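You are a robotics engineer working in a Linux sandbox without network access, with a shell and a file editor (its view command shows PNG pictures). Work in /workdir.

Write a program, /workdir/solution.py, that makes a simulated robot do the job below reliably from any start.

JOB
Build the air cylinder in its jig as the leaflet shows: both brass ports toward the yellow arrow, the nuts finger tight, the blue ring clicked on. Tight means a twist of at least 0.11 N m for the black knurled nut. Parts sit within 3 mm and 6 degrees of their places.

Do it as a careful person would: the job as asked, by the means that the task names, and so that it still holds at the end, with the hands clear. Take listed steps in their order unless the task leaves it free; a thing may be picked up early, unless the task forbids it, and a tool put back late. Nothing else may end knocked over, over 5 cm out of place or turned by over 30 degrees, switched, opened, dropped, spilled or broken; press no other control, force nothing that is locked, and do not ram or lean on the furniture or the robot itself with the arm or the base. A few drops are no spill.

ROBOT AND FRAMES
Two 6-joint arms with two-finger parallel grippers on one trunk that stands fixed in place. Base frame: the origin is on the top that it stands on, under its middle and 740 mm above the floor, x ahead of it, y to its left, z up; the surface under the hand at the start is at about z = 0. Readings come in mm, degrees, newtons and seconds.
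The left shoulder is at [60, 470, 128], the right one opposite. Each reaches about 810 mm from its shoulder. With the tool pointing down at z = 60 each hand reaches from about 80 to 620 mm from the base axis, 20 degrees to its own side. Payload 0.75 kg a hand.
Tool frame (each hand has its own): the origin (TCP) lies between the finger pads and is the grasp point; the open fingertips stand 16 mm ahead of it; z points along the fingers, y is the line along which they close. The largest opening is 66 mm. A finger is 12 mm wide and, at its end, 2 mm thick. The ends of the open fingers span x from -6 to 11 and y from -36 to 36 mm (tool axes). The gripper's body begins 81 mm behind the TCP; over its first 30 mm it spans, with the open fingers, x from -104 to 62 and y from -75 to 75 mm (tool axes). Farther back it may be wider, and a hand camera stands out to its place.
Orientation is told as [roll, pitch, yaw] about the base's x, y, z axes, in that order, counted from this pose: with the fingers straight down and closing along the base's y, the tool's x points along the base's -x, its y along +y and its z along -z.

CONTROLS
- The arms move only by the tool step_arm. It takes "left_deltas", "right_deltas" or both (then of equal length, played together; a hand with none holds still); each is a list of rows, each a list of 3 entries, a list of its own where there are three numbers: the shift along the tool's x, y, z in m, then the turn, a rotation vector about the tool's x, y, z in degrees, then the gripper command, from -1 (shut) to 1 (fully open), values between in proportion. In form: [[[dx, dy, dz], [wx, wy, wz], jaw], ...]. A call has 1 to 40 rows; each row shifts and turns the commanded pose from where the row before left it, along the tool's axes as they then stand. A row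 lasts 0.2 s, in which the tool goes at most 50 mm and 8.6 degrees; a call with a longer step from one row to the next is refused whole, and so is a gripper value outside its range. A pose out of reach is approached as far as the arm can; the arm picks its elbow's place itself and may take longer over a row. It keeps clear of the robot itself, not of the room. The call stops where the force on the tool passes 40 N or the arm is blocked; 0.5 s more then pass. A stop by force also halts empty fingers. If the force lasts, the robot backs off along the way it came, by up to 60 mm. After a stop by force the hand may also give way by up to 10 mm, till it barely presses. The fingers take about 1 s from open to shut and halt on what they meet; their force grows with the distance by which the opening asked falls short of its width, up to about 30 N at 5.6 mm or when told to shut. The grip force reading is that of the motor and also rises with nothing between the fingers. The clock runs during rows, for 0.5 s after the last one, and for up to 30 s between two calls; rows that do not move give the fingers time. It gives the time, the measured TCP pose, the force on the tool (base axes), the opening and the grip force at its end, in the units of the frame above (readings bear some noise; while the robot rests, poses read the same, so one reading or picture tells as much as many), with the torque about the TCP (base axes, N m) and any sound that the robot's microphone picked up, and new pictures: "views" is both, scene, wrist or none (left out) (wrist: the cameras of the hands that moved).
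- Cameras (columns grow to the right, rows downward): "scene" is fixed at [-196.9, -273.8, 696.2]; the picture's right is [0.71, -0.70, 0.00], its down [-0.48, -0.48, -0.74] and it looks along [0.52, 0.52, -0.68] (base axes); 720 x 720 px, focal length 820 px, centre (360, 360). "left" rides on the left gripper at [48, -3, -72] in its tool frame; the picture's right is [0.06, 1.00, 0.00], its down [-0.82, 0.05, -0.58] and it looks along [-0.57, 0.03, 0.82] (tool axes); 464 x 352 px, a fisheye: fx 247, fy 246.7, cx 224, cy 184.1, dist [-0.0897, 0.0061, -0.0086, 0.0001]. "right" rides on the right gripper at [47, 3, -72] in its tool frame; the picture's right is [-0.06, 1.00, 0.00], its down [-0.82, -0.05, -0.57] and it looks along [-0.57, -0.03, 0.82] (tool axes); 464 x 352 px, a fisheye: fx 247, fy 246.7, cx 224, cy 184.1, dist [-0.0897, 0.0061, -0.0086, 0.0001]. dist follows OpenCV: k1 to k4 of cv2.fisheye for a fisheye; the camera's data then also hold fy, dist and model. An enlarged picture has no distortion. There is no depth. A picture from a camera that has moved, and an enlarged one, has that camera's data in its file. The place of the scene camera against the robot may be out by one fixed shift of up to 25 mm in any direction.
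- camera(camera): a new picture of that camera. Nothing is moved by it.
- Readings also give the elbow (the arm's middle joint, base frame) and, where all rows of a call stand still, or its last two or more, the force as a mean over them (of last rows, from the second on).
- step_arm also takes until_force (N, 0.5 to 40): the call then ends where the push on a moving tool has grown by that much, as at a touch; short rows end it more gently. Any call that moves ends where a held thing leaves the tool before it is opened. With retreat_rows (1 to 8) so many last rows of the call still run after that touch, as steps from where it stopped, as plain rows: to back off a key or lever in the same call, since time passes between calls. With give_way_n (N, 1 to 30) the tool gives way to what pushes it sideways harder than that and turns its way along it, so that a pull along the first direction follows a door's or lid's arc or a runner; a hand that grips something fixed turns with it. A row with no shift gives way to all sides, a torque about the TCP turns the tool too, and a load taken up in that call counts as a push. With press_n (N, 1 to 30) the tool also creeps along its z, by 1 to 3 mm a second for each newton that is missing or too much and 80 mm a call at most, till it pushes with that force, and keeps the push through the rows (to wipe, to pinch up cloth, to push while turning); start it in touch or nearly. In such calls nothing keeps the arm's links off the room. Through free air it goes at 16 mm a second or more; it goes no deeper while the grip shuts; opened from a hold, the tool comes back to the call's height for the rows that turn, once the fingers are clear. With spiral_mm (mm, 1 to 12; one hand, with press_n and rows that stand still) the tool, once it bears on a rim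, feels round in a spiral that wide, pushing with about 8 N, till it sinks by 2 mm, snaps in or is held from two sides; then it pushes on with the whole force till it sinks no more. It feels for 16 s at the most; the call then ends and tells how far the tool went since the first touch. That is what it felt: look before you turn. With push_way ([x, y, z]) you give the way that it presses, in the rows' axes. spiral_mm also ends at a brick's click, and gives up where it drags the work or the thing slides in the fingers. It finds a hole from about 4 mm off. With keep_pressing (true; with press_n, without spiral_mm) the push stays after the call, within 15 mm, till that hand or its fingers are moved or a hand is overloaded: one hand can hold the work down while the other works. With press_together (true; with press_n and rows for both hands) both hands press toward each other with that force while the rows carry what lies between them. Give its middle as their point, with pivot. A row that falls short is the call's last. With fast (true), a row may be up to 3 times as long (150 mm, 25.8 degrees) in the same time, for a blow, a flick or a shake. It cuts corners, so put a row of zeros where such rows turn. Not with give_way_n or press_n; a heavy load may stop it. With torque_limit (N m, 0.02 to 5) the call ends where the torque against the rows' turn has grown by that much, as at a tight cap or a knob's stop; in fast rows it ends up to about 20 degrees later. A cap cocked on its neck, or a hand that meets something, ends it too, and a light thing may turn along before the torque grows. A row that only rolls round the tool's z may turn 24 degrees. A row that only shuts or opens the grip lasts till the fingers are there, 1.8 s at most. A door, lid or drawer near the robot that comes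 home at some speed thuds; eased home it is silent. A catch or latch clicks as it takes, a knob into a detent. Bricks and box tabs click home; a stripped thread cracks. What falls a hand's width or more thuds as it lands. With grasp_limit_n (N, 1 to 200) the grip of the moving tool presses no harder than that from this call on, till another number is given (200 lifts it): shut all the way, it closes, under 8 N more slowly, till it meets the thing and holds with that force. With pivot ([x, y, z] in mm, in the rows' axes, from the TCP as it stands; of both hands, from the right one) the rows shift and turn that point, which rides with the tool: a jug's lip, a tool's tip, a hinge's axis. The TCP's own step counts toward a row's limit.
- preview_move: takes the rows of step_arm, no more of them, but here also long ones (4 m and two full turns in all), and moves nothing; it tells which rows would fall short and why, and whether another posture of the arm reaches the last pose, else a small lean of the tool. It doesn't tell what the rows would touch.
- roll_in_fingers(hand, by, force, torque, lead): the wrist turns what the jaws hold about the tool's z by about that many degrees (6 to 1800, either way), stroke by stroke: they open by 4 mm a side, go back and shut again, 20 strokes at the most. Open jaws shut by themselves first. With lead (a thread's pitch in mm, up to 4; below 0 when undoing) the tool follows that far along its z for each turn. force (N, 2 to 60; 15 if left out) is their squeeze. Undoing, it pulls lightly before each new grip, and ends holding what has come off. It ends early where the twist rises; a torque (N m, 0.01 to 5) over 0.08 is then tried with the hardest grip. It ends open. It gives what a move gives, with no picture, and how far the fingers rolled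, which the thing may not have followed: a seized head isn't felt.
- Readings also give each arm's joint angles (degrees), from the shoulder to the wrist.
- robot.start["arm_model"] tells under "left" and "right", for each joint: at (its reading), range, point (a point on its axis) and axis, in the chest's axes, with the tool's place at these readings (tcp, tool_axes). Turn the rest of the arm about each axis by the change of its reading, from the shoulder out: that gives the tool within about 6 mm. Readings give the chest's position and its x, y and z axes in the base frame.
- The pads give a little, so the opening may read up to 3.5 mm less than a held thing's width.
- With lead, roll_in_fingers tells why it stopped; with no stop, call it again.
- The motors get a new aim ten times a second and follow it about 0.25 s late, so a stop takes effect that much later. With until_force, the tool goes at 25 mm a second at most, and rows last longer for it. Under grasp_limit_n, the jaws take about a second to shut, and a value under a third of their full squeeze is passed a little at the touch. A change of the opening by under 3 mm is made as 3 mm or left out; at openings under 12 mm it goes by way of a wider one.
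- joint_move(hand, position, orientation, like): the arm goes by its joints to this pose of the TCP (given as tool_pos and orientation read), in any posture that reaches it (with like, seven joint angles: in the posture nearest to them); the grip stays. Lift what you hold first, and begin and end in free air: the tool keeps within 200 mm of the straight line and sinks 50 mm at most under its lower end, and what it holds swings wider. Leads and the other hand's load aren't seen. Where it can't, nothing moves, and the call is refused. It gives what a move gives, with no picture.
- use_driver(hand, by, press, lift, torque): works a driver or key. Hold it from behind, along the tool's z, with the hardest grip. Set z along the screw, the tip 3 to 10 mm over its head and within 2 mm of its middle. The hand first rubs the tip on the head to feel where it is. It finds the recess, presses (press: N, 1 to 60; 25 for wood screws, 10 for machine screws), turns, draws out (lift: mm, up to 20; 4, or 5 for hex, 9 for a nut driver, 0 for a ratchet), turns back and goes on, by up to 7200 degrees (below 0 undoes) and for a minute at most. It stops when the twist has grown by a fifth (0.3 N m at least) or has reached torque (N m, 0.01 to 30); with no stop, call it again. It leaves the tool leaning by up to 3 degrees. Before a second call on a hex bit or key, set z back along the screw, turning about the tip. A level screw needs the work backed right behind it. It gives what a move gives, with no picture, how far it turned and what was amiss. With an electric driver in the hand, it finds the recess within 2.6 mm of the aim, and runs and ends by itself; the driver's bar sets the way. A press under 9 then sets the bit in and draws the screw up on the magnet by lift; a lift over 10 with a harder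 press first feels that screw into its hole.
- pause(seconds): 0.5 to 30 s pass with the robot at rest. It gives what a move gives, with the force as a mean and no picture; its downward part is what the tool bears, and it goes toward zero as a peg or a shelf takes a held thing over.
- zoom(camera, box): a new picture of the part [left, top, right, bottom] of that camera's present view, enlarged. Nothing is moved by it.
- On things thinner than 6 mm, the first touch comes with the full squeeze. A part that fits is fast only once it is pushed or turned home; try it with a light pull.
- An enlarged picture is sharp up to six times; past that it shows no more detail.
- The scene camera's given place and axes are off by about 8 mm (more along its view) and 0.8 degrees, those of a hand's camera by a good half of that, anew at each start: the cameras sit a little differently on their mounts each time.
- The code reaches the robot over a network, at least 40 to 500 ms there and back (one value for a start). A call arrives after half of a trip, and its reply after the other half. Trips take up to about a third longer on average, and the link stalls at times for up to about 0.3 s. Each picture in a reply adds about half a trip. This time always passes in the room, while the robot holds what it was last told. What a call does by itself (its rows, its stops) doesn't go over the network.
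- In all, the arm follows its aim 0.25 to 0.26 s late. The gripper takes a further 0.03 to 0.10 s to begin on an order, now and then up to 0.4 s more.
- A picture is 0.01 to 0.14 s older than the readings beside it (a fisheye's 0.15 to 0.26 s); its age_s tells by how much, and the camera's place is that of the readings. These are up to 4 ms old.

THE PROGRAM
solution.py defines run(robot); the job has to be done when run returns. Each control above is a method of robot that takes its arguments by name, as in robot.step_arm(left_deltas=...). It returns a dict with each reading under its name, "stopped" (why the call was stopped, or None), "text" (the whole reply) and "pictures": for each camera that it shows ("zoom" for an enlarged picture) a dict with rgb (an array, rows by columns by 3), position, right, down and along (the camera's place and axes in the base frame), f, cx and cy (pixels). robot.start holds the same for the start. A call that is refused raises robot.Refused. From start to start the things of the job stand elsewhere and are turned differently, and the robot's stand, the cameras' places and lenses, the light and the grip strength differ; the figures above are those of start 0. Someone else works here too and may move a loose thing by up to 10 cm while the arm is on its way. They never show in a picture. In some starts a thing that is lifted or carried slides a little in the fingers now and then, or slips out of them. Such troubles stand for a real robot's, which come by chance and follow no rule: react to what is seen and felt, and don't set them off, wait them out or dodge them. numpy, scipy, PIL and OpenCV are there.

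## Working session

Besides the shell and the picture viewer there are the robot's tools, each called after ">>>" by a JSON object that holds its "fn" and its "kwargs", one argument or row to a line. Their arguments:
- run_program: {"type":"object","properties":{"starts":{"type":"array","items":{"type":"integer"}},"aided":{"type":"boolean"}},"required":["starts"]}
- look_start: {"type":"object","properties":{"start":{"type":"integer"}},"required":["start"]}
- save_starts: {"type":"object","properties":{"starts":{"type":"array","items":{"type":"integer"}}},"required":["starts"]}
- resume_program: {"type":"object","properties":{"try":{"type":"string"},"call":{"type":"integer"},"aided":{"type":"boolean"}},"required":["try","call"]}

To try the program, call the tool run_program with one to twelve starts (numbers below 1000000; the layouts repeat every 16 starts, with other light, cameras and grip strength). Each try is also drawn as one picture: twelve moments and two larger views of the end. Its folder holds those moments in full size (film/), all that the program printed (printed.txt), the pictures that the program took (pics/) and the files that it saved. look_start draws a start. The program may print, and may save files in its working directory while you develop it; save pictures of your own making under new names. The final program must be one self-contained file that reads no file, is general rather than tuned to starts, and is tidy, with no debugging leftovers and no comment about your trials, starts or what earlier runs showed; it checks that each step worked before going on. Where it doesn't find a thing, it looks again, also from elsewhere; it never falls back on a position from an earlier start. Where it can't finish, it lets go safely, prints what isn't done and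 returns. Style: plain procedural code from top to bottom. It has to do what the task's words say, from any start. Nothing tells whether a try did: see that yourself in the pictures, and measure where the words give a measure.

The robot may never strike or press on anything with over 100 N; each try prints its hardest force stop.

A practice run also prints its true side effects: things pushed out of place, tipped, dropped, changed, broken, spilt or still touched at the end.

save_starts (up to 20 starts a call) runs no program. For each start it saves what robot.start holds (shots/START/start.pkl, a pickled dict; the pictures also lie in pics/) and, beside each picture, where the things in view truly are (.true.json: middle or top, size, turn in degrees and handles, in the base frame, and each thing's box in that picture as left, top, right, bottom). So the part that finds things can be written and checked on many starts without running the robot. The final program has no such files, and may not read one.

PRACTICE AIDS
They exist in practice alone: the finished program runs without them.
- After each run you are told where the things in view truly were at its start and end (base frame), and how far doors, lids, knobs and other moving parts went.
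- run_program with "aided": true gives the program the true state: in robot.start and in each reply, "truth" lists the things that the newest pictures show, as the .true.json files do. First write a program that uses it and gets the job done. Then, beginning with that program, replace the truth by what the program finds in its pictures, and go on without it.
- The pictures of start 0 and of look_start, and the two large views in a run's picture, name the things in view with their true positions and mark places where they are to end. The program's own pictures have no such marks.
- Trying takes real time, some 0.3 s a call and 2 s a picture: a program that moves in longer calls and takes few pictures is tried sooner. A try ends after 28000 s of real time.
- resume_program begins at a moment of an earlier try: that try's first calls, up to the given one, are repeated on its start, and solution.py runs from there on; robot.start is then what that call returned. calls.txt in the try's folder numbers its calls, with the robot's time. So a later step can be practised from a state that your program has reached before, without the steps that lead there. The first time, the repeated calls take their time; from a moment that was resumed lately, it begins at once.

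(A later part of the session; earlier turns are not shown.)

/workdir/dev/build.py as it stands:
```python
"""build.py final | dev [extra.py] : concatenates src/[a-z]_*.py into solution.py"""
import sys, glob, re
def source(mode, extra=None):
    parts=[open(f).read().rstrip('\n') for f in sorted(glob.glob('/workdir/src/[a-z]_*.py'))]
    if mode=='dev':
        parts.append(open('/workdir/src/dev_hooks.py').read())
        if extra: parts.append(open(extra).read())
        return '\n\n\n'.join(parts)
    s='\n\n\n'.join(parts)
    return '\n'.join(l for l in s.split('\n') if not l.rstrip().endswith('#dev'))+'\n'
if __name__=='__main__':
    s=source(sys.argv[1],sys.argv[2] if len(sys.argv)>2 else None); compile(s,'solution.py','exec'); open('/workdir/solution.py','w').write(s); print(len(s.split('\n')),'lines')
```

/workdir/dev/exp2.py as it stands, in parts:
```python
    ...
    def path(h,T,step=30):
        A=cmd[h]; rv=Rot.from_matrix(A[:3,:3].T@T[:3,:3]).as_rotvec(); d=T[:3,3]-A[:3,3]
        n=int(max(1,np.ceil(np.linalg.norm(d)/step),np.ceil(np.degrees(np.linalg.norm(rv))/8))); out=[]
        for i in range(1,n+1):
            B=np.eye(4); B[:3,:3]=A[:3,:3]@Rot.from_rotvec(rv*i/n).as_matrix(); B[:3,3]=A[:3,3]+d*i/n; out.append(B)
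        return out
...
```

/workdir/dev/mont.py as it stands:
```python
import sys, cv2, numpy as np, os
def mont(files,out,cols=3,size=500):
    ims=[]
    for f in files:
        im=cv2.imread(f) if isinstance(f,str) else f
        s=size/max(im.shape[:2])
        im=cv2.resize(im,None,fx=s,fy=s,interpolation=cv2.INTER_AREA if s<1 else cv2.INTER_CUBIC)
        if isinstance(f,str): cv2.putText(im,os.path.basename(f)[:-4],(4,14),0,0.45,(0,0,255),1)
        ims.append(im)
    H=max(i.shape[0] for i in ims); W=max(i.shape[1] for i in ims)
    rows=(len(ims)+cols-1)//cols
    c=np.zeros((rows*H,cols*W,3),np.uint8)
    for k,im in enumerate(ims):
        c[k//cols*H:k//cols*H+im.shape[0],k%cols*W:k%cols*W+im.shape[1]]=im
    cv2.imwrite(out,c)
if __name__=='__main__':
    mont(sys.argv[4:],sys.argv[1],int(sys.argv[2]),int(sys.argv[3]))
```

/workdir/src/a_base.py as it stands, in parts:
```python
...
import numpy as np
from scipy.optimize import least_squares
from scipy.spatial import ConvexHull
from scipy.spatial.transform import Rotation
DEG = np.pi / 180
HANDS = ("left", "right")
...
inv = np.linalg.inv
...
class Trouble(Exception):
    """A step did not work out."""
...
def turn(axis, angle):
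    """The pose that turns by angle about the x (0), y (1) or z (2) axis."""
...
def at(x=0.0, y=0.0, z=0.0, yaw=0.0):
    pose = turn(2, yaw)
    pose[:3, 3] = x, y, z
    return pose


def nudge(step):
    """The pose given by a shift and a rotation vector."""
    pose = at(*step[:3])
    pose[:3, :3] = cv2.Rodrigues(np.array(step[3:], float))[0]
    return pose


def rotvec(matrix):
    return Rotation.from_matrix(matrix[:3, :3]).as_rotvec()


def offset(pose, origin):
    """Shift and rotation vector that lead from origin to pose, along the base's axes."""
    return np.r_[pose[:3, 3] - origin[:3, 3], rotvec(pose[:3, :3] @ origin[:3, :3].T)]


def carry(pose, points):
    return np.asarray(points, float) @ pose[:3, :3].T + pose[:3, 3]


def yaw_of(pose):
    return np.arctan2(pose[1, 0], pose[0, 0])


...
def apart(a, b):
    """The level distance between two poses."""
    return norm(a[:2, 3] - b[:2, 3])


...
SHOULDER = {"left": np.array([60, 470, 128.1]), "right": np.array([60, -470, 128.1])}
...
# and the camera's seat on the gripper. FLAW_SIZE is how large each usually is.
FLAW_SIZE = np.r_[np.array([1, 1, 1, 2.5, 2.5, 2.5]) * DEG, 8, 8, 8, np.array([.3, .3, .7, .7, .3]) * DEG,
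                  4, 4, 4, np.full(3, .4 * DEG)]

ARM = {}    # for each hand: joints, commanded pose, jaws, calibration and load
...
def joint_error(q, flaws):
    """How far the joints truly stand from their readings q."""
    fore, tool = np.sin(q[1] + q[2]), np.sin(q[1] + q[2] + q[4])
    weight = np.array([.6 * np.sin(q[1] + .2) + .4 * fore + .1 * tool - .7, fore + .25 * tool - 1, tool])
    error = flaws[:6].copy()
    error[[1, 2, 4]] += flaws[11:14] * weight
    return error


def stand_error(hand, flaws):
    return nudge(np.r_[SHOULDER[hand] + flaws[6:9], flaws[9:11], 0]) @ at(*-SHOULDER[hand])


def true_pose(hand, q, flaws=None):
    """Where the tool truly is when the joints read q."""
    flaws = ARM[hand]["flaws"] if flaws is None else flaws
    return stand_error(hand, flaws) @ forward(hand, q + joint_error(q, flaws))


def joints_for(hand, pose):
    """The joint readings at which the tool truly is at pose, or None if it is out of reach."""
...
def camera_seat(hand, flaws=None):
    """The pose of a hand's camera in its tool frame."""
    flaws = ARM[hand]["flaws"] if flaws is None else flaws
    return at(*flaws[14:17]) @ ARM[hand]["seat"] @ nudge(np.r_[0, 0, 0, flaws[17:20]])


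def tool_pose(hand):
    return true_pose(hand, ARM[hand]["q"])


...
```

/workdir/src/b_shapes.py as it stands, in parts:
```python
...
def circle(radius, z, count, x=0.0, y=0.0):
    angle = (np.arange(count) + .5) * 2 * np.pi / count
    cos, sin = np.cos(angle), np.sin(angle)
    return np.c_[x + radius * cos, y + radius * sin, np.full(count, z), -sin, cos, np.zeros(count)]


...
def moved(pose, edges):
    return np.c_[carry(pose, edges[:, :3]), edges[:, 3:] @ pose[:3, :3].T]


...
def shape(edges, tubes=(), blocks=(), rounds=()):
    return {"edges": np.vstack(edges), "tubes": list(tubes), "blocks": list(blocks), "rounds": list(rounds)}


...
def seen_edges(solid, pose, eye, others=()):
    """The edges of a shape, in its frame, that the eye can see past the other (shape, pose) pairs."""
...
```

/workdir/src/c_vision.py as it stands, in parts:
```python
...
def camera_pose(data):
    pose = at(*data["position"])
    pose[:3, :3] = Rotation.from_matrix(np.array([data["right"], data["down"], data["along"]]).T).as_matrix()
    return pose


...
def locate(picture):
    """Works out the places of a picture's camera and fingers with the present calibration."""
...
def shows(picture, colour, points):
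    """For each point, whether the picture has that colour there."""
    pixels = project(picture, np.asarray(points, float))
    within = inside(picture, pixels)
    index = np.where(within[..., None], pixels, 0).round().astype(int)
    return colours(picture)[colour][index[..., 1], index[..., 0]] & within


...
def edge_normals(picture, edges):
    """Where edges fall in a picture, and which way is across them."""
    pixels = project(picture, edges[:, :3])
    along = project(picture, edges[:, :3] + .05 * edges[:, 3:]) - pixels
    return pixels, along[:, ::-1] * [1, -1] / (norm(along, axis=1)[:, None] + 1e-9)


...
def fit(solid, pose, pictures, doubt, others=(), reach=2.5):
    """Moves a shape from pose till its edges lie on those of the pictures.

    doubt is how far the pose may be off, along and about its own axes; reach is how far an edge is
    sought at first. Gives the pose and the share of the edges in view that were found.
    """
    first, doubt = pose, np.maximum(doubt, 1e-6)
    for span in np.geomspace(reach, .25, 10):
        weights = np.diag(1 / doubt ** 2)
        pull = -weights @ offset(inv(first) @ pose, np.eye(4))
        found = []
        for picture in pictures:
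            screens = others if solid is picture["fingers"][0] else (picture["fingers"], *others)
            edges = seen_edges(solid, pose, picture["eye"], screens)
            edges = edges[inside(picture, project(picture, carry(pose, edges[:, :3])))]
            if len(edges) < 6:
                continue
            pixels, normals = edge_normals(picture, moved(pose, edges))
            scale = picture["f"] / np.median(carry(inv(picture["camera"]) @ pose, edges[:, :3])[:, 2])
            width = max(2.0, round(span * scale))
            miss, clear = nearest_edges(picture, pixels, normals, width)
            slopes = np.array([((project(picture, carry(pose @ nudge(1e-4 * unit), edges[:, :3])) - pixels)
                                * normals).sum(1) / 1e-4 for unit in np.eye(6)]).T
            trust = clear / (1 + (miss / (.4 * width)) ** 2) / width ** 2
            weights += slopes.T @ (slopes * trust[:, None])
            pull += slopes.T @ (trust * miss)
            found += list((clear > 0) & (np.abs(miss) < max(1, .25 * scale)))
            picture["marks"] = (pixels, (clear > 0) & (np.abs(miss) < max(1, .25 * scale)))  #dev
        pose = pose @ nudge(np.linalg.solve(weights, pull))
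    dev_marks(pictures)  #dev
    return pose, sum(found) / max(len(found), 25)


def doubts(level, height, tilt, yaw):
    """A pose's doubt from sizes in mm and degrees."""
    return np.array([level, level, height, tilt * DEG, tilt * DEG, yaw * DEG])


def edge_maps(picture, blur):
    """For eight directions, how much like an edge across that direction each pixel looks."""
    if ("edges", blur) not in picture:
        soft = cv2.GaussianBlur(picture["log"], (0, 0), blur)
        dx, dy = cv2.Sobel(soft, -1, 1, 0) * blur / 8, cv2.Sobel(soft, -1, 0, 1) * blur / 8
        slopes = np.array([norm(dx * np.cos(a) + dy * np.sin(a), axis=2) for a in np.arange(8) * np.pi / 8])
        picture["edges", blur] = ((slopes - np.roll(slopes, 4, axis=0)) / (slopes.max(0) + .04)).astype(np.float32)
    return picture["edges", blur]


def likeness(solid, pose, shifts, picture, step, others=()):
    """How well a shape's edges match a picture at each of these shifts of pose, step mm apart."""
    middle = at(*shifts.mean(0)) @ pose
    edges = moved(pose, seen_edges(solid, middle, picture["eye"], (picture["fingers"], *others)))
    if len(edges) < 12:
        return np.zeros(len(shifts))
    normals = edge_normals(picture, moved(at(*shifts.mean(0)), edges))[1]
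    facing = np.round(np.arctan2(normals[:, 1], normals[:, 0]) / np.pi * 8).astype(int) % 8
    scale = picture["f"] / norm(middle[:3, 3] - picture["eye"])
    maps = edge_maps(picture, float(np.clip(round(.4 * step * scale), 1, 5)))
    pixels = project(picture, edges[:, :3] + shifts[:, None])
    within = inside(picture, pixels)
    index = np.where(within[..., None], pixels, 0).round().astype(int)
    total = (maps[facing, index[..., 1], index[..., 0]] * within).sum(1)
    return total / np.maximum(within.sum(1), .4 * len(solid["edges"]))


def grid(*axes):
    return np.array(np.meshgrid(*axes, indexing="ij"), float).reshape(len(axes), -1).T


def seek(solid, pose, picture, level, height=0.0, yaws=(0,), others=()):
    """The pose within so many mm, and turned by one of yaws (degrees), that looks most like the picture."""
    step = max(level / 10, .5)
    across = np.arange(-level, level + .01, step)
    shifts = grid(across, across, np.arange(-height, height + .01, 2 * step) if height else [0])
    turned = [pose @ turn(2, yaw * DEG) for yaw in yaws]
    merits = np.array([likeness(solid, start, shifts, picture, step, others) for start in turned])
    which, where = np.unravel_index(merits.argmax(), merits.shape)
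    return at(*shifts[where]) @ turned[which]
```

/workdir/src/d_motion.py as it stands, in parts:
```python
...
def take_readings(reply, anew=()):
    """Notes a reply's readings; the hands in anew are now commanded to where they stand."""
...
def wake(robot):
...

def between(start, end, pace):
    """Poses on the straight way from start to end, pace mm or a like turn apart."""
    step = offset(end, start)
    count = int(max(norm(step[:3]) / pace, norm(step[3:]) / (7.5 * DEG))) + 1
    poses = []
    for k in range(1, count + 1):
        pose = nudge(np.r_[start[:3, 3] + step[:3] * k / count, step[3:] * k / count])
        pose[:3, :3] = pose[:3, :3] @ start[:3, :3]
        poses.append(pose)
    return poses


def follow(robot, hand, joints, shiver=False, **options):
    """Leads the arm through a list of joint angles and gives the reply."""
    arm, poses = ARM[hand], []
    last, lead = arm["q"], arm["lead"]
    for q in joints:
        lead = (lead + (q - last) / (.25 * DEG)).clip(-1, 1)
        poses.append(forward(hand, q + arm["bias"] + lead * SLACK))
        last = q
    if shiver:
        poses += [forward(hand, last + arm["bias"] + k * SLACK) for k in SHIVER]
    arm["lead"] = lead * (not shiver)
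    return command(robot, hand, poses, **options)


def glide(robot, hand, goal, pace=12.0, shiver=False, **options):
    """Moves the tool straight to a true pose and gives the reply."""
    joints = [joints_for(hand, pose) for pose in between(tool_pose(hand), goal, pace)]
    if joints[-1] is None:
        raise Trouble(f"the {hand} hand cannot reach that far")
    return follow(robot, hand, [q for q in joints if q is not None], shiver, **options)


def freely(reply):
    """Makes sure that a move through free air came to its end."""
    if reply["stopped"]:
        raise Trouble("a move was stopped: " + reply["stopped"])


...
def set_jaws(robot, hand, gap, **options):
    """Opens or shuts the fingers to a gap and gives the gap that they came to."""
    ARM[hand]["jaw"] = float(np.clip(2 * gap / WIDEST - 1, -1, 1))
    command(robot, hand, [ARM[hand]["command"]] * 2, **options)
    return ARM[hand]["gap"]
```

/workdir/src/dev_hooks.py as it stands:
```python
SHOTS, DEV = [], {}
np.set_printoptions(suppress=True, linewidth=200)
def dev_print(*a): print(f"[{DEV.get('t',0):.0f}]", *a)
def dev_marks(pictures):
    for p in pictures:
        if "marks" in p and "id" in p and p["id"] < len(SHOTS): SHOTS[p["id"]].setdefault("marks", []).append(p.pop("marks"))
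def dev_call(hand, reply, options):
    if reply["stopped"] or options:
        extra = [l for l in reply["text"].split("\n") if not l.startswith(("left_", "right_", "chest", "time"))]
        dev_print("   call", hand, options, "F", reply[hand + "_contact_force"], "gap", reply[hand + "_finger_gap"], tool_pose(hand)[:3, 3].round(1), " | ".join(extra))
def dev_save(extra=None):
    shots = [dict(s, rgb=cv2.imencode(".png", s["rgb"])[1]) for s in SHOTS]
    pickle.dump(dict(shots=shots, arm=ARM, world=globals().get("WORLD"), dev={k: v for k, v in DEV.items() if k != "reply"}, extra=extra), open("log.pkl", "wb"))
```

```bash
cd /workdir && python3 - <<'E'
import re
p='src/c_vision.py'; s=open(p).read()
s=s.replace('''    doubt is how far the pose may be off, along and about its own axes; reach is how far an edge is
    sought at first. Gives the pose and the share of the edges in view that were found.
''','''    doubt is how far the pose may be off, along and about its own axes; reach is how far an edge is
    sought at first. Gives the pose, the share of the edges in view that were found, and the pose's
    covariance.
''')
s=s.replace('''            screens = others if solid is picture["fingers"][0] else (picture["fingers"], *others)
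            edges = seen_edges(solid, pose, picture["eye"], screens)
''','''            edges = seen_edges(solid, pose, picture["eye"], (picture["fingers"], *others))
''')
s=s.replace('''    return pose, sum(found) / max(len(found), 25)
''','''    return pose, sum(found) / max(len(found), 25), inv(weights)
''')
open(p,'w').write(s)
p='src/d_motion.py'; s=open(p).read()
a=s.index('def between'); b=s.index('def follow')
s=s[:a]+'''def way_to(hand, goal, pace):
    """Joint angles on the straight way to a true pose, pace mm or a like turn apart."""
    first, last = ARM[hand]["q"], joints_for(hand, goal)
    if last is None:
        raise Trouble(f"the {hand} hand cannot reach that far")
    start, end = tool_pose(hand)[:3, 3], goal[:3, 3]
    count = int(max(norm(end - start) / pace, norm(offset(goal, tool_pose(hand))[3:]) / (7.5 * DEG),
                    np.abs(last - first).max() / (9 * DEG))) + 1
    joints = []
    for share in np.arange(1, count) / count:
        plain = first + share * (last - first)
        pose = true_pose(hand, plain)
        pose[:3, 3] = start + share * (end - start)
        q = joints_for(hand, pose)
        joints.append(plain if q is None else q)
    return joints + [last]


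'''+s[b:]
a=s.index('    joints = [joints_for(hand, pose) for pose in between'); b=s.index('def freely')
s=s[:a]+'''    return follow(robot, hand, way_to(hand, goal, pace), shiver, **options)


'''+s[b:]
open(p,'w').write(s)
E
cat > src/e_calibrate.py <<'E'
# ---------------------------------------------------------------- calibrating the arms on the jig

WORLD = {"jig": None, "parts": [], "leaflet": None, "clutter": np.zeros((0, 3))}
SIGHTS = []     # hand, joints, whether the jig or the fingers were seen, their pose in the camera, weights
TABLE_X, TABLE_Y = np.arange(15, 600, 3), np.arange(-345, 540, 3)
TABLE = grid(TABLE_X, TABLE_Y, [0])


def note_sight(picture, fixed, pose, spread):
    play = doubts(.35, .35, .12, .12) if fixed else doubts(.1, .3, .2, .2)
    trust = np.linalg.cholesky(inv(spread + np.diag(play ** 2))).T
    SIGHTS.append((picture["hand"], picture["q"], fixed, inv(picture["camera"]) @ pose, trust))


def calibrate():
    """Finds the flaws of both arms and the jig's place that explain all sights best."""
    size = len(FLAW_SIZE)

    def unpack(values):
        flaws = dict(zip(HANDS, values[:2 * size].reshape(2, size) * FLAW_SIZE))
        return flaws, at(values[-3], values[-2], 0, values[-1] * DEG)

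    def misses(values):
        flaws, jig = unpack(values)
        rows = [values[:2 * size]]
        for hand, q, fixed, seen, trust in SIGHTS:
            expected = inv(true_pose(hand, q, flaws[hand])) @ jig if fixed else np.eye(4)
            miss = trust @ offset(inv(camera_seat(hand, flaws[hand]) @ seen) @ expected, np.eye(4))
            rows.append(miss / (1 + miss @ miss / 100) ** .25)
        return np.concatenate(rows)

    now = np.r_[np.concatenate([ARM[hand]["flaws"] / FLAW_SIZE for hand in HANDS]),
                WORLD["jig"][:2, 3], yaw_of(WORLD["jig"]) / DEG]
    result = least_squares(misses, now, max_nfev=8, ftol=1e-3)
    DEV["calib"] = result.fun[2 * size:].reshape(-1, 6)  #dev
    flaws, WORLD["jig"] = unpack(result.x)
    for hand in HANDS:
        ARM[hand]["flaws"] = flaws[hand]


def sight_jig(picture, guess, doubt):
    """Measures the jig in a picture, up to doubt mm from guess; gives its pose, or None."""
    jig = SHAPES["jig"]
    pose = seek(jig, guess, picture, doubt, doubt / 2, np.array([-1, 0, 1]) * doubt / 8)
    pose = seek(jig, pose, picture, 5, 6, (-2, 0, 2))
    pose, share, spread = fit(jig, pose, [picture], doubts(20, 20, 6, 6), reach=5)
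    pose, share, spread = fit(jig, pose, [picture], doubts(20, 20, 6, 6), reach=2)
    arrow = shows(picture, "yellow", carry(pose, [[-50, 0, PLATE_TOP], [50, 0, PLATE_TOP]]))
    dev_print("   jig", picture["hand"], picture["id"], round(share, 2), arrow, offset(pose, guess)[:3].round(1), (offset(pose, guess)[3:] / DEG).round(1))  #dev
    if share < .6 or arrow[1] or np.sqrt(np.diag(spread)[3:]).max() > .6 * DEG:
        return None
    note_sight(picture, True, pose, spread)
    return pose


def blue_plates(picture):
    """Rough poses of the blue plates with a yellow arrow that a picture shows."""
    points = TABLE + [0, 0, PLATE_TOP]
    blue = shows(picture, "blue", points).reshape(len(TABLE_X), -1)
    cover = cv2.blur(blue.astype(np.float32), (39, 39)).ravel()
    yellow = points[shows(picture, "yellow", points)]
    poses = []
    while cover.max() > .4:
        middle = points[cover.argmax()]
        cover[norm(points - middle, axis=1) < 120] = 0
        arrow = yellow[np.abs(norm(yellow - middle, axis=1) - 50) < 18]
        if len(arrow) > 5:
            away = middle - np.median(arrow, axis=0)
            poses.append(at(*middle[:2], 0, np.arctan2(away[1], away[0])))
    return poses


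def jig_picture(robot, hand, pose, margin):
    return photograph(robot, hand, carry(pose, [[a * (56 + margin), b * (60 + margin), 10] for a, b in CORNERS]))


def find_jig(robot, hand, picture):
    for guess in blue_plates(picture):
        close = jig_picture(robot, hand, guess, 20)
        guess = seek(SHAPES["jig"], guess, close, 20, 0, range(-18, 19, 6))
        pose = sight_jig(close, guess, 15)
        if pose is not None:
            WORLD["jig"] = at(*pose[:2, 3], 0, yaw_of(pose))
            return calibrate()


def measure_jig(robot, hand):
    """Adds a sight of the jig from where the hand stands."""
    known = sum(sight[0] == hand for sight in SIGHTS)
    doubt = 40 if known == 0 else 20 if known < 4 else 8
    if sight_jig(jig_picture(robot, hand, WORLD["jig"], .7 * doubt), WORLD["jig"], doubt) is not None:
        calibrate()


def measure_fingers(robot, hand, gap):
    """Adds a sight of the hand's own fingers."""
    set_jaws(robot, hand, gap)
    tool = tool_pose(hand)
    picture = photograph(robot, hand, carry(tool, grid([-10, 14], [-gap / 2 - 12, gap / 2 + 12], [-10, 18])))
    fingers = dict(picture["fingers"][0], blocks=[])
    picture["fingers"] = (fingers, tool)
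    pose = seek(fingers, tool, picture, 5, 10)
    pose, share, spread = fit(fingers, pose, [picture], doubts(5, 5, .5, .5), reach=1.5)
    dev_print("   fingers", hand, round(share, 2), offset(inv(tool) @ pose, np.eye(4))[:3].round(1))  #dev
    if share > .6:
        note_sight(picture, False, pose, spread)
        calibrate()
E
cat > dev/off.py <<'E'
"""offline helpers: exec the dev source into this namespace"""
import sys; sys.path.insert(0,'/workdir/dev')
from build import source
from mont import mont
exec(source('dev'))
def rebuild(s,i=None):
    p=dict(s); p.pop('marks',None)
    if p['rgb'].ndim<3: p['rgb']=cv2.imdecode(p['rgb'],1)
    p['log']=cv2.GaussianBlur(np.log(p['rgb'].astype(np.float32)+20),(0,0),.7)
    SHOTS.append({}); p['id']=len(SHOTS)-1
    return locate(p)
def load(run):
    import glob
    L=pickle.load(open(glob.glob(f'/workdir/runs/{run}*/log.pkl')[0] if '/' not in run else run,'rb')); ARM.update(L['arm'])
    if L['world']: WORLD.update(L['world'])
    return L
def draw(p,marks=None,z=1,text=None):
    rgb=p['rgb'] if p['rgb'].ndim==3 else cv2.imdecode(p['rgb'],1)
    im=cv2.resize(np.ascontiguousarray(rgb[...,::-1]),None,fx=z,fy=z,interpolation=cv2.INTER_CUBIC)
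    for px,ok in (marks if marks is not None else SHOTS[p['id']].get('marks',[])[-1:]):
        for (u,v),o in zip(px,ok): cv2.circle(im,(int((u+.5)*z*16-8),int((v+.5)*z*16-8)),14,(255,0,255) if o else (0,0,255),-1,cv2.LINE_AA,4)
    if text: cv2.putText(im,text,(4,16),0,.55,(0,255,255),1,cv2.LINE_AA)
    return im
E
cat > dev/t_cal.py <<'E'
exec(open('/workdir/dev/off.py').read())
ims=[]
for st in (1,9,3):
    L=pickle.load(open(f'runs/005_start{st}/log.pkl','rb'))
    class R: start=L['start']
    wake(R); SIGHTS.clear(); WORLD['jig']=at(*L['jig'][:2]); t=time.time()
    for l in L['log']:
        h=l['hand']; z=l['pic']; take_readings(l['read'])
        p=rebuild(dict(hand=h,q=ARM[h]['q'],gap=ARM[h]['gap'],rgb=z['rgb'],f=z['f'],centre=np.array([z['cx'],z['cy']])-.5))
        photograph=lambda *a:p; set_jaws=lambda *a:None
        if l['tag']=='jig':
            if not SIGHTS: find_jig(R,h,p)
            else: measure_jig(R,h)
        else: measure_fingers(R,h,ARM[h]['gap'])
        if st==1: ims.append(draw(p))
    print(time.time()-t,WORLD['jig'][:2,3],yaw_of(WORLD['jig'])/DEG, np.sqrt((DEV['calib']**2).mean(0)).round(2))
    for h in HANDS: print((ARM[h]['flaws']/FLAW_SIZE).round(1))
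mont(ims,'dev/out/a.png',7,280)
E
python3 dev/t_cal.py
```

```text
[114]    jig left 0 0.97 [ True False] [ 1.2  0.1 -3.2] [ 1.6 -1.4 -1.6]
[118]    jig left 1 0.94 [ True False] [-5.5  2.5 -0.4] [ 0.2  0.1 -0.1]
[122]    jig left 2 0.93 [ True False] [-0.  -0.1  0. ] [-0.3 -0.1  0. ]
[125]    jig left 3 0.93 [ True False] [-0.1  0.1 -0.1] [ 0.   0.1 -0. ]
[131]    jig left 4 0.95 [ True False] [-0.3 -0.   0.3] [-0.1  0.2 -0. ]
[134]    jig left 5 0.98 [ True False] [-2.8  0.  -0.3] [ 0.2  0.9 -0.2]
[137]    jig left 6 0.96 [ True False] [-0.2  0.2 -0.7] [ 0.   0.1 -0. ]
[139]    jig left 7 0.94 [ True False] [ 0.5 -1.   0.3] [-0.3 -0.2 -0. ]
[142]    jig left 8 0.91 [ True False] [ 0.6 -2.4  0.1] [-0.1 -0.2 -0. ]
[145]    jig left 9 0.79 [ True False] [-0.  -3.3 -3.5] [ 0.1 -0.3  0. ]
[148]    jig left 10 0.91 [ True False] [-0.6 -1.1 -0.3] [-0.2 -0.1  0.1]
[154]    fingers left 0.98 [-0.  -0.1 -0.6]
[157]    fingers left 0.99 [-0.1  0.   0.3]
[160]    fingers left 1.0 [-0.2 -0.   0.5]
[165]    jig right 14 0.96 [ True False] [10.  -3.1 -8.2] [-1.5  0.1 -1.1]
[169]    jig right 15 0.97 [ True False] [ 1.2  1.8 -0.1] [-0.1  0.8  0.1]
[173]    jig right 16 0.95 [ True False] [-0.2  0.1 -0.2] [-0.1 -0.3 -0. ]
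[176]    jig right 17 0.97 [ True False] [-0.2  0.1  0.3] [0.1 0.3 0.1]
[182]    jig right 18 0.96 [ True False] [ 0.3  0.2 -0.1] [ 0.3 -0.2 -0. ]
[186]    jig right 19 0.95 [ True False] [-1.7  1.6 -1.1] [-0.1  0.2  0.2]
[189]    jig right 20 0.97 [ True False] [ 0.7 -0.7 -0.9] [-0.1  0.  -0.1]
[191]    jig right 21 0.96 [ True False] [-0.1  0.3  1. ] [ 0.1 -0.   0.1]
[194]    jig right 22 0.9 [ True False] [-0.1  0.8  1.1] [ 0.3 -0.3  0. ]
[196]    jig right 23 0.88 [ True False] [-0.3 -0.1 -1.2] [-0.1 -0.3 -0. ]
[199]    jig right 24 0.81 [ True False] [-0.7 -0.2  0. ] [ 0.1 -0.3  0.1]
[206]    fingers right 0.99 [-0.6 -0.1  0.8]
[208]    fingers right 1.0 [-0.3 -0.1  0.6]
[211]    fingers right 1.0 [-0.4 -0.1  1. ]
128.2853581905365 [257.68134819 -15.61015714] 0.008206462483824978 [0.51 0.74 0.83 0.37 0.51 0.37]
[ 0.7  0.5  0.7 -0.8 -0.7  1.2  0.2  0.4  1.1 -0.7 -0.4 -1.  -0.8 -0.1  0.6  0.9  0.  -0.5  0.5 -0.8]
[-0.2  0.2  0.1  0.4 -0.7 -0.9 -0.2 -0.4  0.5 -0.5 -0.9 -0.9 -0.8  0.1  0.3  0.6 -1.4 -0.1 -0.8 -0.3]
[100]    jig left 28 0.97 [ True False] [ 1.2  0.6 -0.8] [ 2.2 -1.7 -1.9]
[104]    jig left 29 0.99 [ True False] [3.2 4.  0.1] [-0.6 -0.3 -0.1]
[107]    jig left 30 0.96 [ True False] [-0.  -0.4 -0.2] [-0.7  0.2  0. ]
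[110]    jig left 31 0.98 [ True False] [0.1 0.2 0.1] [ 0.1  0.1 -0. ]
[116]    jig left 32 0.99 [ True False] [0.  0.2 0.1] [-0.2  0.   0. ]
[119]    jig left 33 0.98 [ True False] [-2.9  0.5  0.1] [ 0.3  0.8 -0.1]
[121]    jig left 34 0.99 [ True False] [ 0.2  0.1 -0.8] [ 0.1  0.1 -0. ]
[124]    jig left 35 0.98 [ True False] [ 0.2 -0.1  0. ] [-0.  -0.2 -0. ]
[126]    jig left 36 0.94 [False False] [ 1.3 -1.1 -0.2] [-0.1 -0.3  0.4]
[128]    jig left 37 0.86 [False False] [-1.2 -1.3 -2.5] [ 0.  -0.3 -0.2]
[130]    jig left 38 0.8 [ True False] [-0.3  0.2 -0.2] [-0.3 -0.2 -0. ]
[136]    fingers left 0.97 [-0.1  0.1 -0.8]
[139]    fingers left 1.0 [ 0.2 -0.  -0.5]
[141]    fingers left 1.0 [-0.3 -0.   0.6]
[146]    jig right 42 0.92 [ True False] [ 0.8 -0.7 -1.6] [-0.9  3.6 -2.9]
[149]    jig right 43 0.96 [ True False] [-0.5 -0.4 -0.1] [-0.   0.4  0.1]
[152]    jig right 44 0.96 [ True False] [-0.   0.9 -0.3] [ 0.4 -0.4  0. ]
[156]    jig right 45 0.97 [ True False] [0.  0.1 0.1] [0.  0.2 0.1]
[161]    jig right 46 0.97 [ True False] [-0.2 -0.   0.2] [ 0.3 -0.1 -0. ]
[164]    jig right 47 0.9 [ True False] [-0.7  0.3  0. ] [-0.2  0.2  0.2]
[167]    jig right 48 0.99 [ True False] [ 0.4 -0.2 -0.6] [-0.1  0.  -0.1]
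[169]    jig right 49 0.96 [ True False] [ 0.  -0.   0.1] [ 0.  0. -0.]
[171]    jig right 50 0.93 [ True False] [ 0.5  0.4 -1.6] [ 0.1 -0.2 -0. ]
[174]    jig right 51 0.85 [ True False] [-0.3 -0.  -1.6] [ 0.  -0.3 -0. ]
[176]    jig right 52 0.86 [ True False] [-0.4  0.3 -0.9] [ 0.2 -0.3 -0. ]
[182]    fingers right 1.0 [-0.6 -0.1 -0.1]
[184]    fingers right 1.0 [ 0.1 -0.1 -0.4]
[187]    fingers right 1.0 [-0.4 -0.1  0.8]
97.30426287651062 [258.55311421  31.27105694] -0.23251171743594412 [0.49 0.49 0.54 0.5  0.52 0.5 ]
[ 0.6  0.4  0.1 -0.8 -0.4  0.9  0.5  0.2  0.7 -0.4 -0.1 -1.1 -0.2  0.2 -0.7  0.6  0.5 -0.2 -1.8  0.3]
[ 0.4  0.2  0.1 -1.  -0.8 -1.2 -0.5 -0.2  0.4 -0.3 -0.6 -0.4  0.1  0.3  0.7 -0.   0.  -1.2 -0.3  0.5]
[151]    jig left 64 0.24 [False False] [  8.6  -5.9 -10.4] [-0.3 -1.5 -5. ]
[153]    jig left 65 0.36 [False False] [ 6.8 15.2  7.9] [ 0.9 -0.3  1. ]
[160]    fingers left 1.0 [-1.9 -4.1 -5.4]
[163]    fingers left 1.0 [0.1 0.1 0. ]
[166]    fingers left 1.0 [ 0.9  0.  -1.9]
[173]    jig right 69 0.0 [False False] [-45. -45. -26.] [ 0.  0. -7.]
[177]    jig right 70 0.0 [False False] [-45. -45. -26.] [ 0.  0. -7.]
[180]    jig right 71 0.0 [False False] [-45. -45. -26.] [ 0.  0. -7.]
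[186]    jig right 72 0.0 [False False] [-45. -45. -26.] [ 0.  0. -7.]
[191]    jig right 73 0.0 [False False] [-45. -45. -26.] [ 0.  0. -7.]
[194]    jig right 74 0.0 [False False] [-45. -45. -26.] [ 0.  0. -7.]
[197]    jig right 75 0.0 [False False] [-45. -45. -26.] [ 0.  0. -7.]
[200]    jig right 76 0.0 [False False] [-45. -45. -26.] [ 0.  0. -7.]
[202]    jig right 77 0.0 [False False] [-45. -45. -26.] [ 0.  0. -7.]
[209]    fingers right 1.0 [-0.6 -0.2  3.7]
[212]    fingers right 0.98 [-0.   0.   0.2]
[215]    fingers right 1.0 [ 0.6  0.  -1.3]
24.473670721054077 [2147.29516202 1954.77725434] 156.41616238281713 [0.66 0.14 1.04 0.24 0.2  0.23]
[ 0.   0.   0.   0.   0.   0.   0.   0.   0.   0.   0.   0.   0.   0.   0.5  1.   1.4 -0.4  0.3  0.4]
[ 0.   0.   0.   0.   0.   0.   0.   0.   0.   0.   0.   0.   0.   0.   0.1  0.  -0.9  0.3  0.1  1. ]
```

```bash
cd /workdir && python3 - <<'E'
p='src/a_base.py'; s=open(p).read()
s=s.replace('''    return Rotation.from_matrix(matrix[:3, :3]).as_rotvec()
''','''    axis = np.array([matrix[2, 1] - matrix[1, 2], matrix[0, 2] - matrix[2, 0], matrix[1, 0] - matrix[0, 1]])
    size = np.sqrt(axis @ axis) + 1e-15
    return axis * np.arctan2(size, matrix[0, 0] + matrix[1, 1] + matrix[2, 2] - 1) / size
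''')
s=s.replace('''    return np.r_[pose[:3, 3] - origin[:3, 3], rotvec(pose[:3, :3] @ origin[:3, :3].T)]''','''    return np.concatenate([pose[:3, 3] - origin[:3, 3], rotvec(pose[:3, :3] @ origin[:3, :3].T)])''')
s=s.replace('''    error[[1, 2, 4]] += flaws[11:14] * weight
''','''    error[[1, 2, 4]] += (flaws[11:14] + USUAL_SAG) * weight
''')
s=s.replace('''np.array([.3, .3, .7, .7, .3]) * DEG,
                  4, 4, 4, np.full(3, .4 * DEG)]
''','''np.array([.3, .3, .5, .5, .3]) * DEG,
                  4, 4, 4, np.full(3, .4 * DEG)]
USUAL_SAG = np.array([-.7, -.35, 0]) * DEG
''')
s=s.replace('''    return nudge(np.r_[SHOULDER[hand] + flaws[6:9], flaws[9:11], 0]) @ at(*-SHOULDER[hand])''','''    return nudge([*(SHOULDER[hand] + flaws[6:9]), *flaws[9:11], 0]) @ at(*-SHOULDER[hand])''')
s=s.replace('''nudge(np.r_[0, 0, 0, flaws[17:20]])''','''nudge([0, 0, 0, *flaws[17:20]])''')
open(p,'w').write(s)

p='src/e_calibrate.py'; s=open(p).read()
a=s.index('def calibrate'); b=s.index('def sight_jig')
s=s[:a]+'''def sight_miss(sight, flaws, jig):
    hand, q, fixed, seen, trust = sight
    expected = inv(true_pose(hand, q, flaws)) @ at(*jig[:2], 0, jig[2]) if fixed else np.eye(4)
    return trust @ offset(inv(camera_seat(hand, flaws) @ seen) @ expected, np.eye(4))


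def calibrate():
    """Finds the flaws of both arms and the jig's place that explain all sights best."""
    size = len(FLAW_SIZE)
    values = np.r_[ARM["left"]["flaws"], ARM["right"]["flaws"], WORLD["jig"][:2, 3], yaw_of(WORLD["jig"])]
    prior = 1 / np.r_[FLAW_SIZE, FLAW_SIZE, 1e4, 1e4, 1e2] ** 2
    for _ in range(3):
        weights, pull = np.diag(prior), -prior * values
        DEV["calib"] = []  #dev
        for sight in SIGHTS:
            index = np.r_[np.arange(size) + size * HANDS.index(sight[0]), -3, -2, -1]
            miss = sight_miss(sight, *np.split(values[index], [size]))
            slopes = np.array([sight_miss(sight, *np.split(values[index] + 1e-6 * unit, [size])) - miss
                               for unit in np.eye(size + 3)]).T / 1e-6
            trust = 1 / np.sqrt(1 + miss @ miss / 50)
            weights[np.ix_(index, index)] += trust * slopes.T @ slopes
            pull[index] -= trust * slopes.T @ miss
            DEV["calib"].append(miss)  #dev
        values = values + np.linalg.solve(weights, pull)
    ARM["left"]["flaws"], ARM["right"]["flaws"] = values[:size], values[size:-3]
    WORLD["jig"] = at(*values[-3:-1], 0, values[-1])


'''+s[b:]
open(p,'w').write(s)
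p='src/a_base.py'; s=open(p).read()
s=s.replace('from scipy.optimize import least_squares\n','')
open(p,'w').write(s)
E
sed -i 's/for st in (1,9,3)/for st in (1,9)/; s/(DEV\[.calib.\]\*\*2)/(np.array(DEV["calib"])**2)/' dev/t_cal.py; OMP_NUM_THREADS=1 python3 -m cProfile -s cumtime dev/t_cal.py | grep -v "jig left\|jig right\|fingers" | head -40
```

```text
69.43703651428223 [257.8114467  -15.59394596] 0.008792138143442338 [0.51 0.75 0.85 0.38 0.51 0.37]
[ 0.7  0.6  0.6 -0.8 -0.7  1.2  0.2  0.4  1.1 -0.7 -0.4 -0.1 -0.5 -0.   0.6  0.9  0.  -0.5  0.5 -0.8]
[-0.2  0.3  0.   0.4 -0.7 -0.9 -0.2 -0.4  0.5 -0.5 -0.9  0.1 -0.5  0.2  0.3  0.6 -1.4 -0.2 -0.8 -0.3]
64.84420990943909 [258.68734881  31.30352541] -0.23049085312611475 [0.47 0.48 0.56 0.52 0.53 0.5 ]
[ 0.6  0.5  0.  -0.8 -0.4  0.9  0.5  0.2  0.7 -0.4 -0.2 -0.3  0.1  0.4 -0.7  0.6  0.5 -0.3 -1.8  0.3]
[ 0.4  0.3  0.  -1.  -0.8 -1.2 -0.5 -0.2  0.4 -0.3 -0.6  0.7  0.4  0.6  0.7 -0.   0.  -1.2 -0.3  0.5]
         10001461 function calls (9986334 primitive calls) in 136.471 seconds

   Ordered by: cumulative time

   ncalls  tottime  percall  cumtime  percall filename:lineno(function)
    381/1    0.057    0.000  136.474  136.474 {built-in method builtins.exec}
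        1    0.026    0.026  136.474  136.474 t_cal.py:1(<module>)
       42    0.001    0.000  112.187    2.671 <string>:753(measure_jig)
       44    0.006    0.000   92.020    2.091 <string>:707(sight_jig)
      102    0.244    0.002   90.418    0.886 <string>:534(seek)
      290   17.475    0.060   90.122    0.311 <string>:513(likeness)
     9918   40.772    0.004   42.748    0.004 <string>:392(project)
       56    1.306    0.023   35.228    0.629 <string>:685(calibrate)
    58464    2.044    0.000   31.522    0.001 <string>:679(sight_miss)
    50756    0.452    0.000   14.766    0.000 <string>:141(true_pose)
     1338    5.237    0.004   14.704    0.011 <string>:397(inside)
    45281   14.608    0.000   14.608    0.000 {method 'reduce' of 'numpy.ufunc' objects}
      290    3.884    0.013   10.310    0.036 <string>:503(edge_maps)
   638431    5.554    0.000    9.743    0.000 <string>:28(turn)
     1338    0.013    0.000    9.455    0.007 {method 'all' of 'numpy.ndarray' objects}
     1346    0.005    0.000    9.442    0.007 _methods.py:66(_all)
   483396    1.292    0.000    8.869    0.000 <string>:38(at)
    51572    1.856    0.000    7.505    0.000 <string>:107(forward)
      100    0.479    0.005    6.572    0.066 <string>:465(fit)
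   116276    1.022    0.000    5.994    0.000 <string>:44(nudge)
        2    0.000    0.000    5.612    2.806 <string>:743(find_jig)
   113960    2.771    0.000    5.547    0.000 _linalg.py:557(inv)
     6054    1.488    0.000    5.232    0.001 _linalg.py:2623(norm)
    58520    1.257    0.000    5.126    0.000 <string>:158(camera_seat)
    50756    1.432    0.000    5.047    0.000 <string>:137(stand_error)
   709355    3.446    0.000    4.802    0.000 _twodim_base_impl.py:176(eye)
       56    0.009    0.000    4.547    0.081 __init__.py:1(<module>)
    60376    1.243    0.000    2.958    0.000 <string>:57(offset)
   116276    2.405    0.000    2.405    0.000 {Rodrigues}
```

```bash
cd /workdir && python3 dev/mont.py dev/out/b.png 4 480 shots/{1,2,3,5,7,11,13,15}/pics/*scene.png
```

```text
(no output)
```

View /workdir/dev/out/b.png

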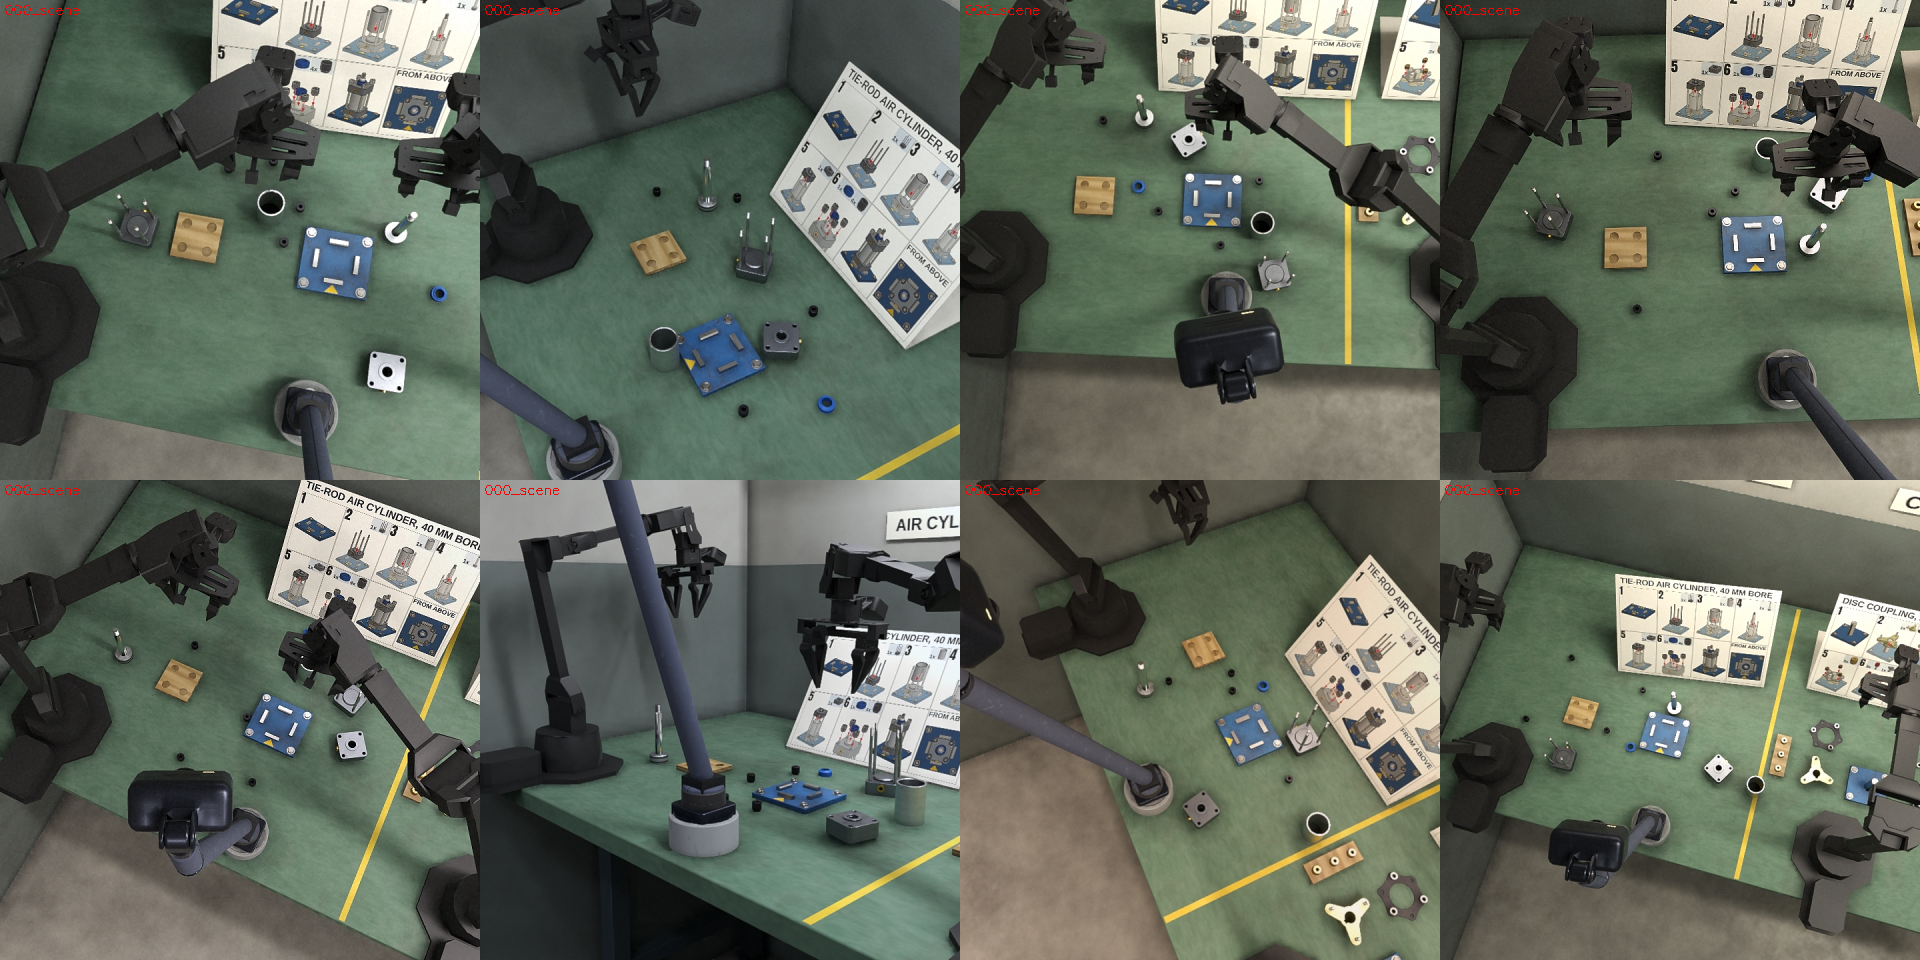

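```bash
cd /workdir && python3 - <<'E'
p='src/c_vision.py'; s=open(p).read()
a=s.index('def edge_maps'); b=s.index('def grid')
s=s[:a]+'''def edge_maps(picture, blur):
    """For eight directions, how much like an edge across that direction each pixel looks."""
    if ("edges", blur) not in picture:
        soft = cv2.GaussianBlur(picture["log"], (0, 0), blur)
        dx, dy = cv2.Sobel(soft, -1, 1, 0, scale=blur / 8), cv2.Sobel(soft, -1, 0, 1, scale=blur / 8)
        xx, xy, yy = (cv2.transform(product, np.ones((1, 3))) for product in (dx * dx, dx * dy, dy * dy))
        slopes = np.array([np.sqrt(np.abs(xx * c * c + 2 * xy * c * s + yy * s * s))
                           for c, s in circle(1, 0, 16)[:8, :2].astype(np.float32)])
        maps = (slopes - np.roll(slopes, 4, axis=0)) / (slopes.max(0) + .04)
        picture["edges", blur] = np.pad(maps[:, 1:-1, 1:-1], ((0, 0), (1, 1), (1, 1))).astype(np.float16)
    return picture["edges", blur]


def likeness(solid, pose, shifts, picture, step, others=()):
    """For each shift of pose (step mm apart), how well a shape's edges match and how many are in view."""
    middle = at(*shifts.mean(0)) @ pose
    edges = seen_edges(solid, middle, picture["eye"], (picture["fingers"], *others))
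    if len(edges) < 12:
        return np.zeros(len(shifts)), np.zeros(len(shifts))
    normals = edge_normals(picture, moved(middle, edges))[1]
    facing = np.floor(np.arctan2(normals[:, 1], normals[:, 0]) / np.pi * 8).astype(np.int32) % 8
    scale = picture["f"] / norm(middle[:3, 3] - picture["eye"])
    maps = edge_maps(picture, float(np.clip(round(.4 * step * scale), 1, 5)))
    local = carry(inv(picture["camera"]) @ pose, edges[:, :3]).astype(np.float32)
    aside = (shifts @ picture["camera"][:3, :3]).astype(np.float32)
    x, y, z = (aside[:, [k]] + local[:, k] for k in range(3))
    zoom, (height, width) = np.float32(picture["f"]) / z.clip(1), maps.shape[1:]
    column = (x * zoom + np.float32(picture["centre"][0] + .5)).clip(0, width - 1).astype(np.int32)
    row = (y * zoom + np.float32(picture["centre"][1] + .5)).clip(0, height - 1).astype(np.int32)
    merits = maps.take((facing * height + row) * width + column)
    return merits.sum(1, dtype=np.float32), np.count_nonzero(merits, axis=1)


'''+s[b:]
a=s.index('    step = max(level / 10, .5)')
s=s[:a]+'''    step = max(level / 8, .6)
    across = np.arange(-level, level + .01, step)
    shifts = grid(across, across, np.linspace(-height, height, 2 * int(np.ceil(height / step / 3)) + 1))
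    turned = [pose @ turn(2, yaw * DEG) for yaw in yaws]
    total, count = np.swapaxes([likeness(solid, start, shifts, picture, step, others) for start in turned], 0, 1)
    merits = total / np.maximum(count, .6 * count.max() + 1)
    which, where = np.unravel_index(merits.argmax(), merits.shape)
    return at(*shifts[where]) @ turned[which]
'''
open(p,'w').write(s)
E
OMP_NUM_THREADS=1 python3 dev/t_cal.py | cut -c1-150 | grep -v "jig right\|fingers" | head -40
```

```text
[114]    jig left 0 0.97 [ True False] [ 0.2  0.4 -2.3] [ 1.5 -1.4 -1.4]
[118]    jig left 1 0.94 [ True False] [-5.5  2.5 -0.4] [ 0.2  0.1 -0.1]
[122]    jig left 2 0.93 [ True False] [-0.  -0.1  0. ] [-0.3 -0.1  0. ]
[125]    jig left 3 0.93 [ True False] [-0.   0.1 -0.1] [ 0.1  0.1 -0. ]
[131]    jig left 4 0.95 [ True False] [-0.3 -0.   0.3] [-0.1  0.2 -0. ]
[134]    jig left 5 0.98 [ True False] [-2.8 -0.  -0.7] [ 0.2  0.9 -0.2]
[137]    jig left 6 0.95 [ True False] [-0.1  0.4 -0.8] [-0.  0. -0.]
[139]    jig left 7 0.95 [ True False] [ 0.4 -1.  -0.1] [-0.2 -0.2 -0. ]
[142]    jig left 8 0.92 [ True False] [ 0.6 -1.8 -1.3] [ 0.1 -0.1 -0. ]
[145]    jig left 9 0.78 [ True False] [ 0.4 -3.1 -3.3] [ 0.2 -0.2  0. ]
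[148]    jig left 10 0.91 [ True False] [-0.5 -1.1 -0.3] [-0.2 -0.1  0.1]
24.77127170562744 [257.79790856 -15.57905141] 0.009662279396770184 [0.51 0.74 0.85 0.38 0.51 0.37]
[ 0.7  0.6  0.6 -0.8 -0.7  1.2  0.2  0.4  1.1 -0.7 -0.4 -0.1 -0.5 -0.   0.6  0.9  0.  -0.5  0.5 -0.8]
[-0.2  0.3  0.   0.4 -0.7 -0.9 -0.2 -0.4  0.5 -0.5 -0.9  0.1 -0.5  0.2  0.3  0.6 -1.4 -0.2 -0.8 -0.3]
[100]    jig left 28 0.97 [ True False] [ 1.2  1.  -0.6] [ 2.2 -1.7 -1.9]
[104]    jig left 29 0.99 [ True False] [3.2 4.  0.1] [-0.6 -0.3 -0.1]
[107]    jig left 30 0.96 [ True False] [ 0.  -0.4 -0.2] [-0.7  0.1  0. ]
[110]    jig left 31 0.98 [ True False] [0.1 0.2 0.1] [ 0.1  0.1 -0. ]
[116]    jig left 32 0.99 [ True False] [0.  0.2 0.1] [-0.2  0.   0. ]
[119]    jig left 33 0.98 [ True False] [-2.9  0.4 -0.3] [ 0.4  0.9 -0.1]
[121]    jig left 34 0.99 [ True False] [ 0.3  0.2 -0.8] [ 0.1  0.  -0. ]
[124]    jig left 35 0.98 [ True False] [ 0.1 -0.1 -0.3] [ 0.  -0.2 -0. ]
[126]    jig left 36 0.94 [False False] [ 1.2 -0.7 -1.3] [ 0.1 -0.3  0.4]
[128]    jig left 37 0.86 [False False] [-0.8 -1.  -2.5] [ 0.1 -0.2 -0.2]
[130]    jig left 38 0.8 [ True False] [-0.2  0.2 -0.1] [-0.3 -0.2 -0. ]
22.832682371139526 [258.68072453  31.31047562] -0.22996716787957286 [0.48 0.48 0.56 0.51 0.53 0.5 ]
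[ 0.6  0.5  0.  -0.8 -0.4  0.9  0.5  0.2  0.7 -0.4 -0.2 -0.3  0.1  0.4 -0.7  0.6  0.5 -0.3 -1.8  0.3]
[ 0.4  0.3  0.  -1.  -0.8 -1.2 -0.5 -0.2  0.4 -0.3 -0.6  0.7  0.4  0.6  0.7 -0.   0.  -1.2 -0.3  0.5]
```

```bash
cd /workdir && cat > dev/x_grip.py <<'E'
def run(robot):
    wake(robot)
    cam = robot.start["pictures"]["scene"]; C = camera_pose(cam); out = []
    P = np.array([220., -200, 200]); b = np.arctan2(P[1]-C[1,3], P[0]-C[0,3])
    for yaw, gap in ((b, 66), (b, 20), (b + np.pi/2, 20), (b + np.pi, 20)):
        glide(robot, "right", at(*P, yaw) @ DOWN, 30, shiver=True); set_jaws(robot, "right", gap)
        T = tool_pose("right")
        for zc, half in ((-30, 65), (-80, 130)):
            l = carry(inv(C), carry(T, [0, 0, zc])); u = l[:2]/l[2]*cam["f"] + 360; h = half/l[2]*cam["f"]
            z = robot.zoom(camera="scene", box=[int(u[0]-h), int(u[1]-h), int(u[0]+h), int(u[1]+h)])["pictures"]["zoom"]
            out.append((T, ARM["right"]["gap"], z))
    dev_save(out)
E
python3 dev/build.py dev dev/x_grip.py
```

```text
811 lines
```

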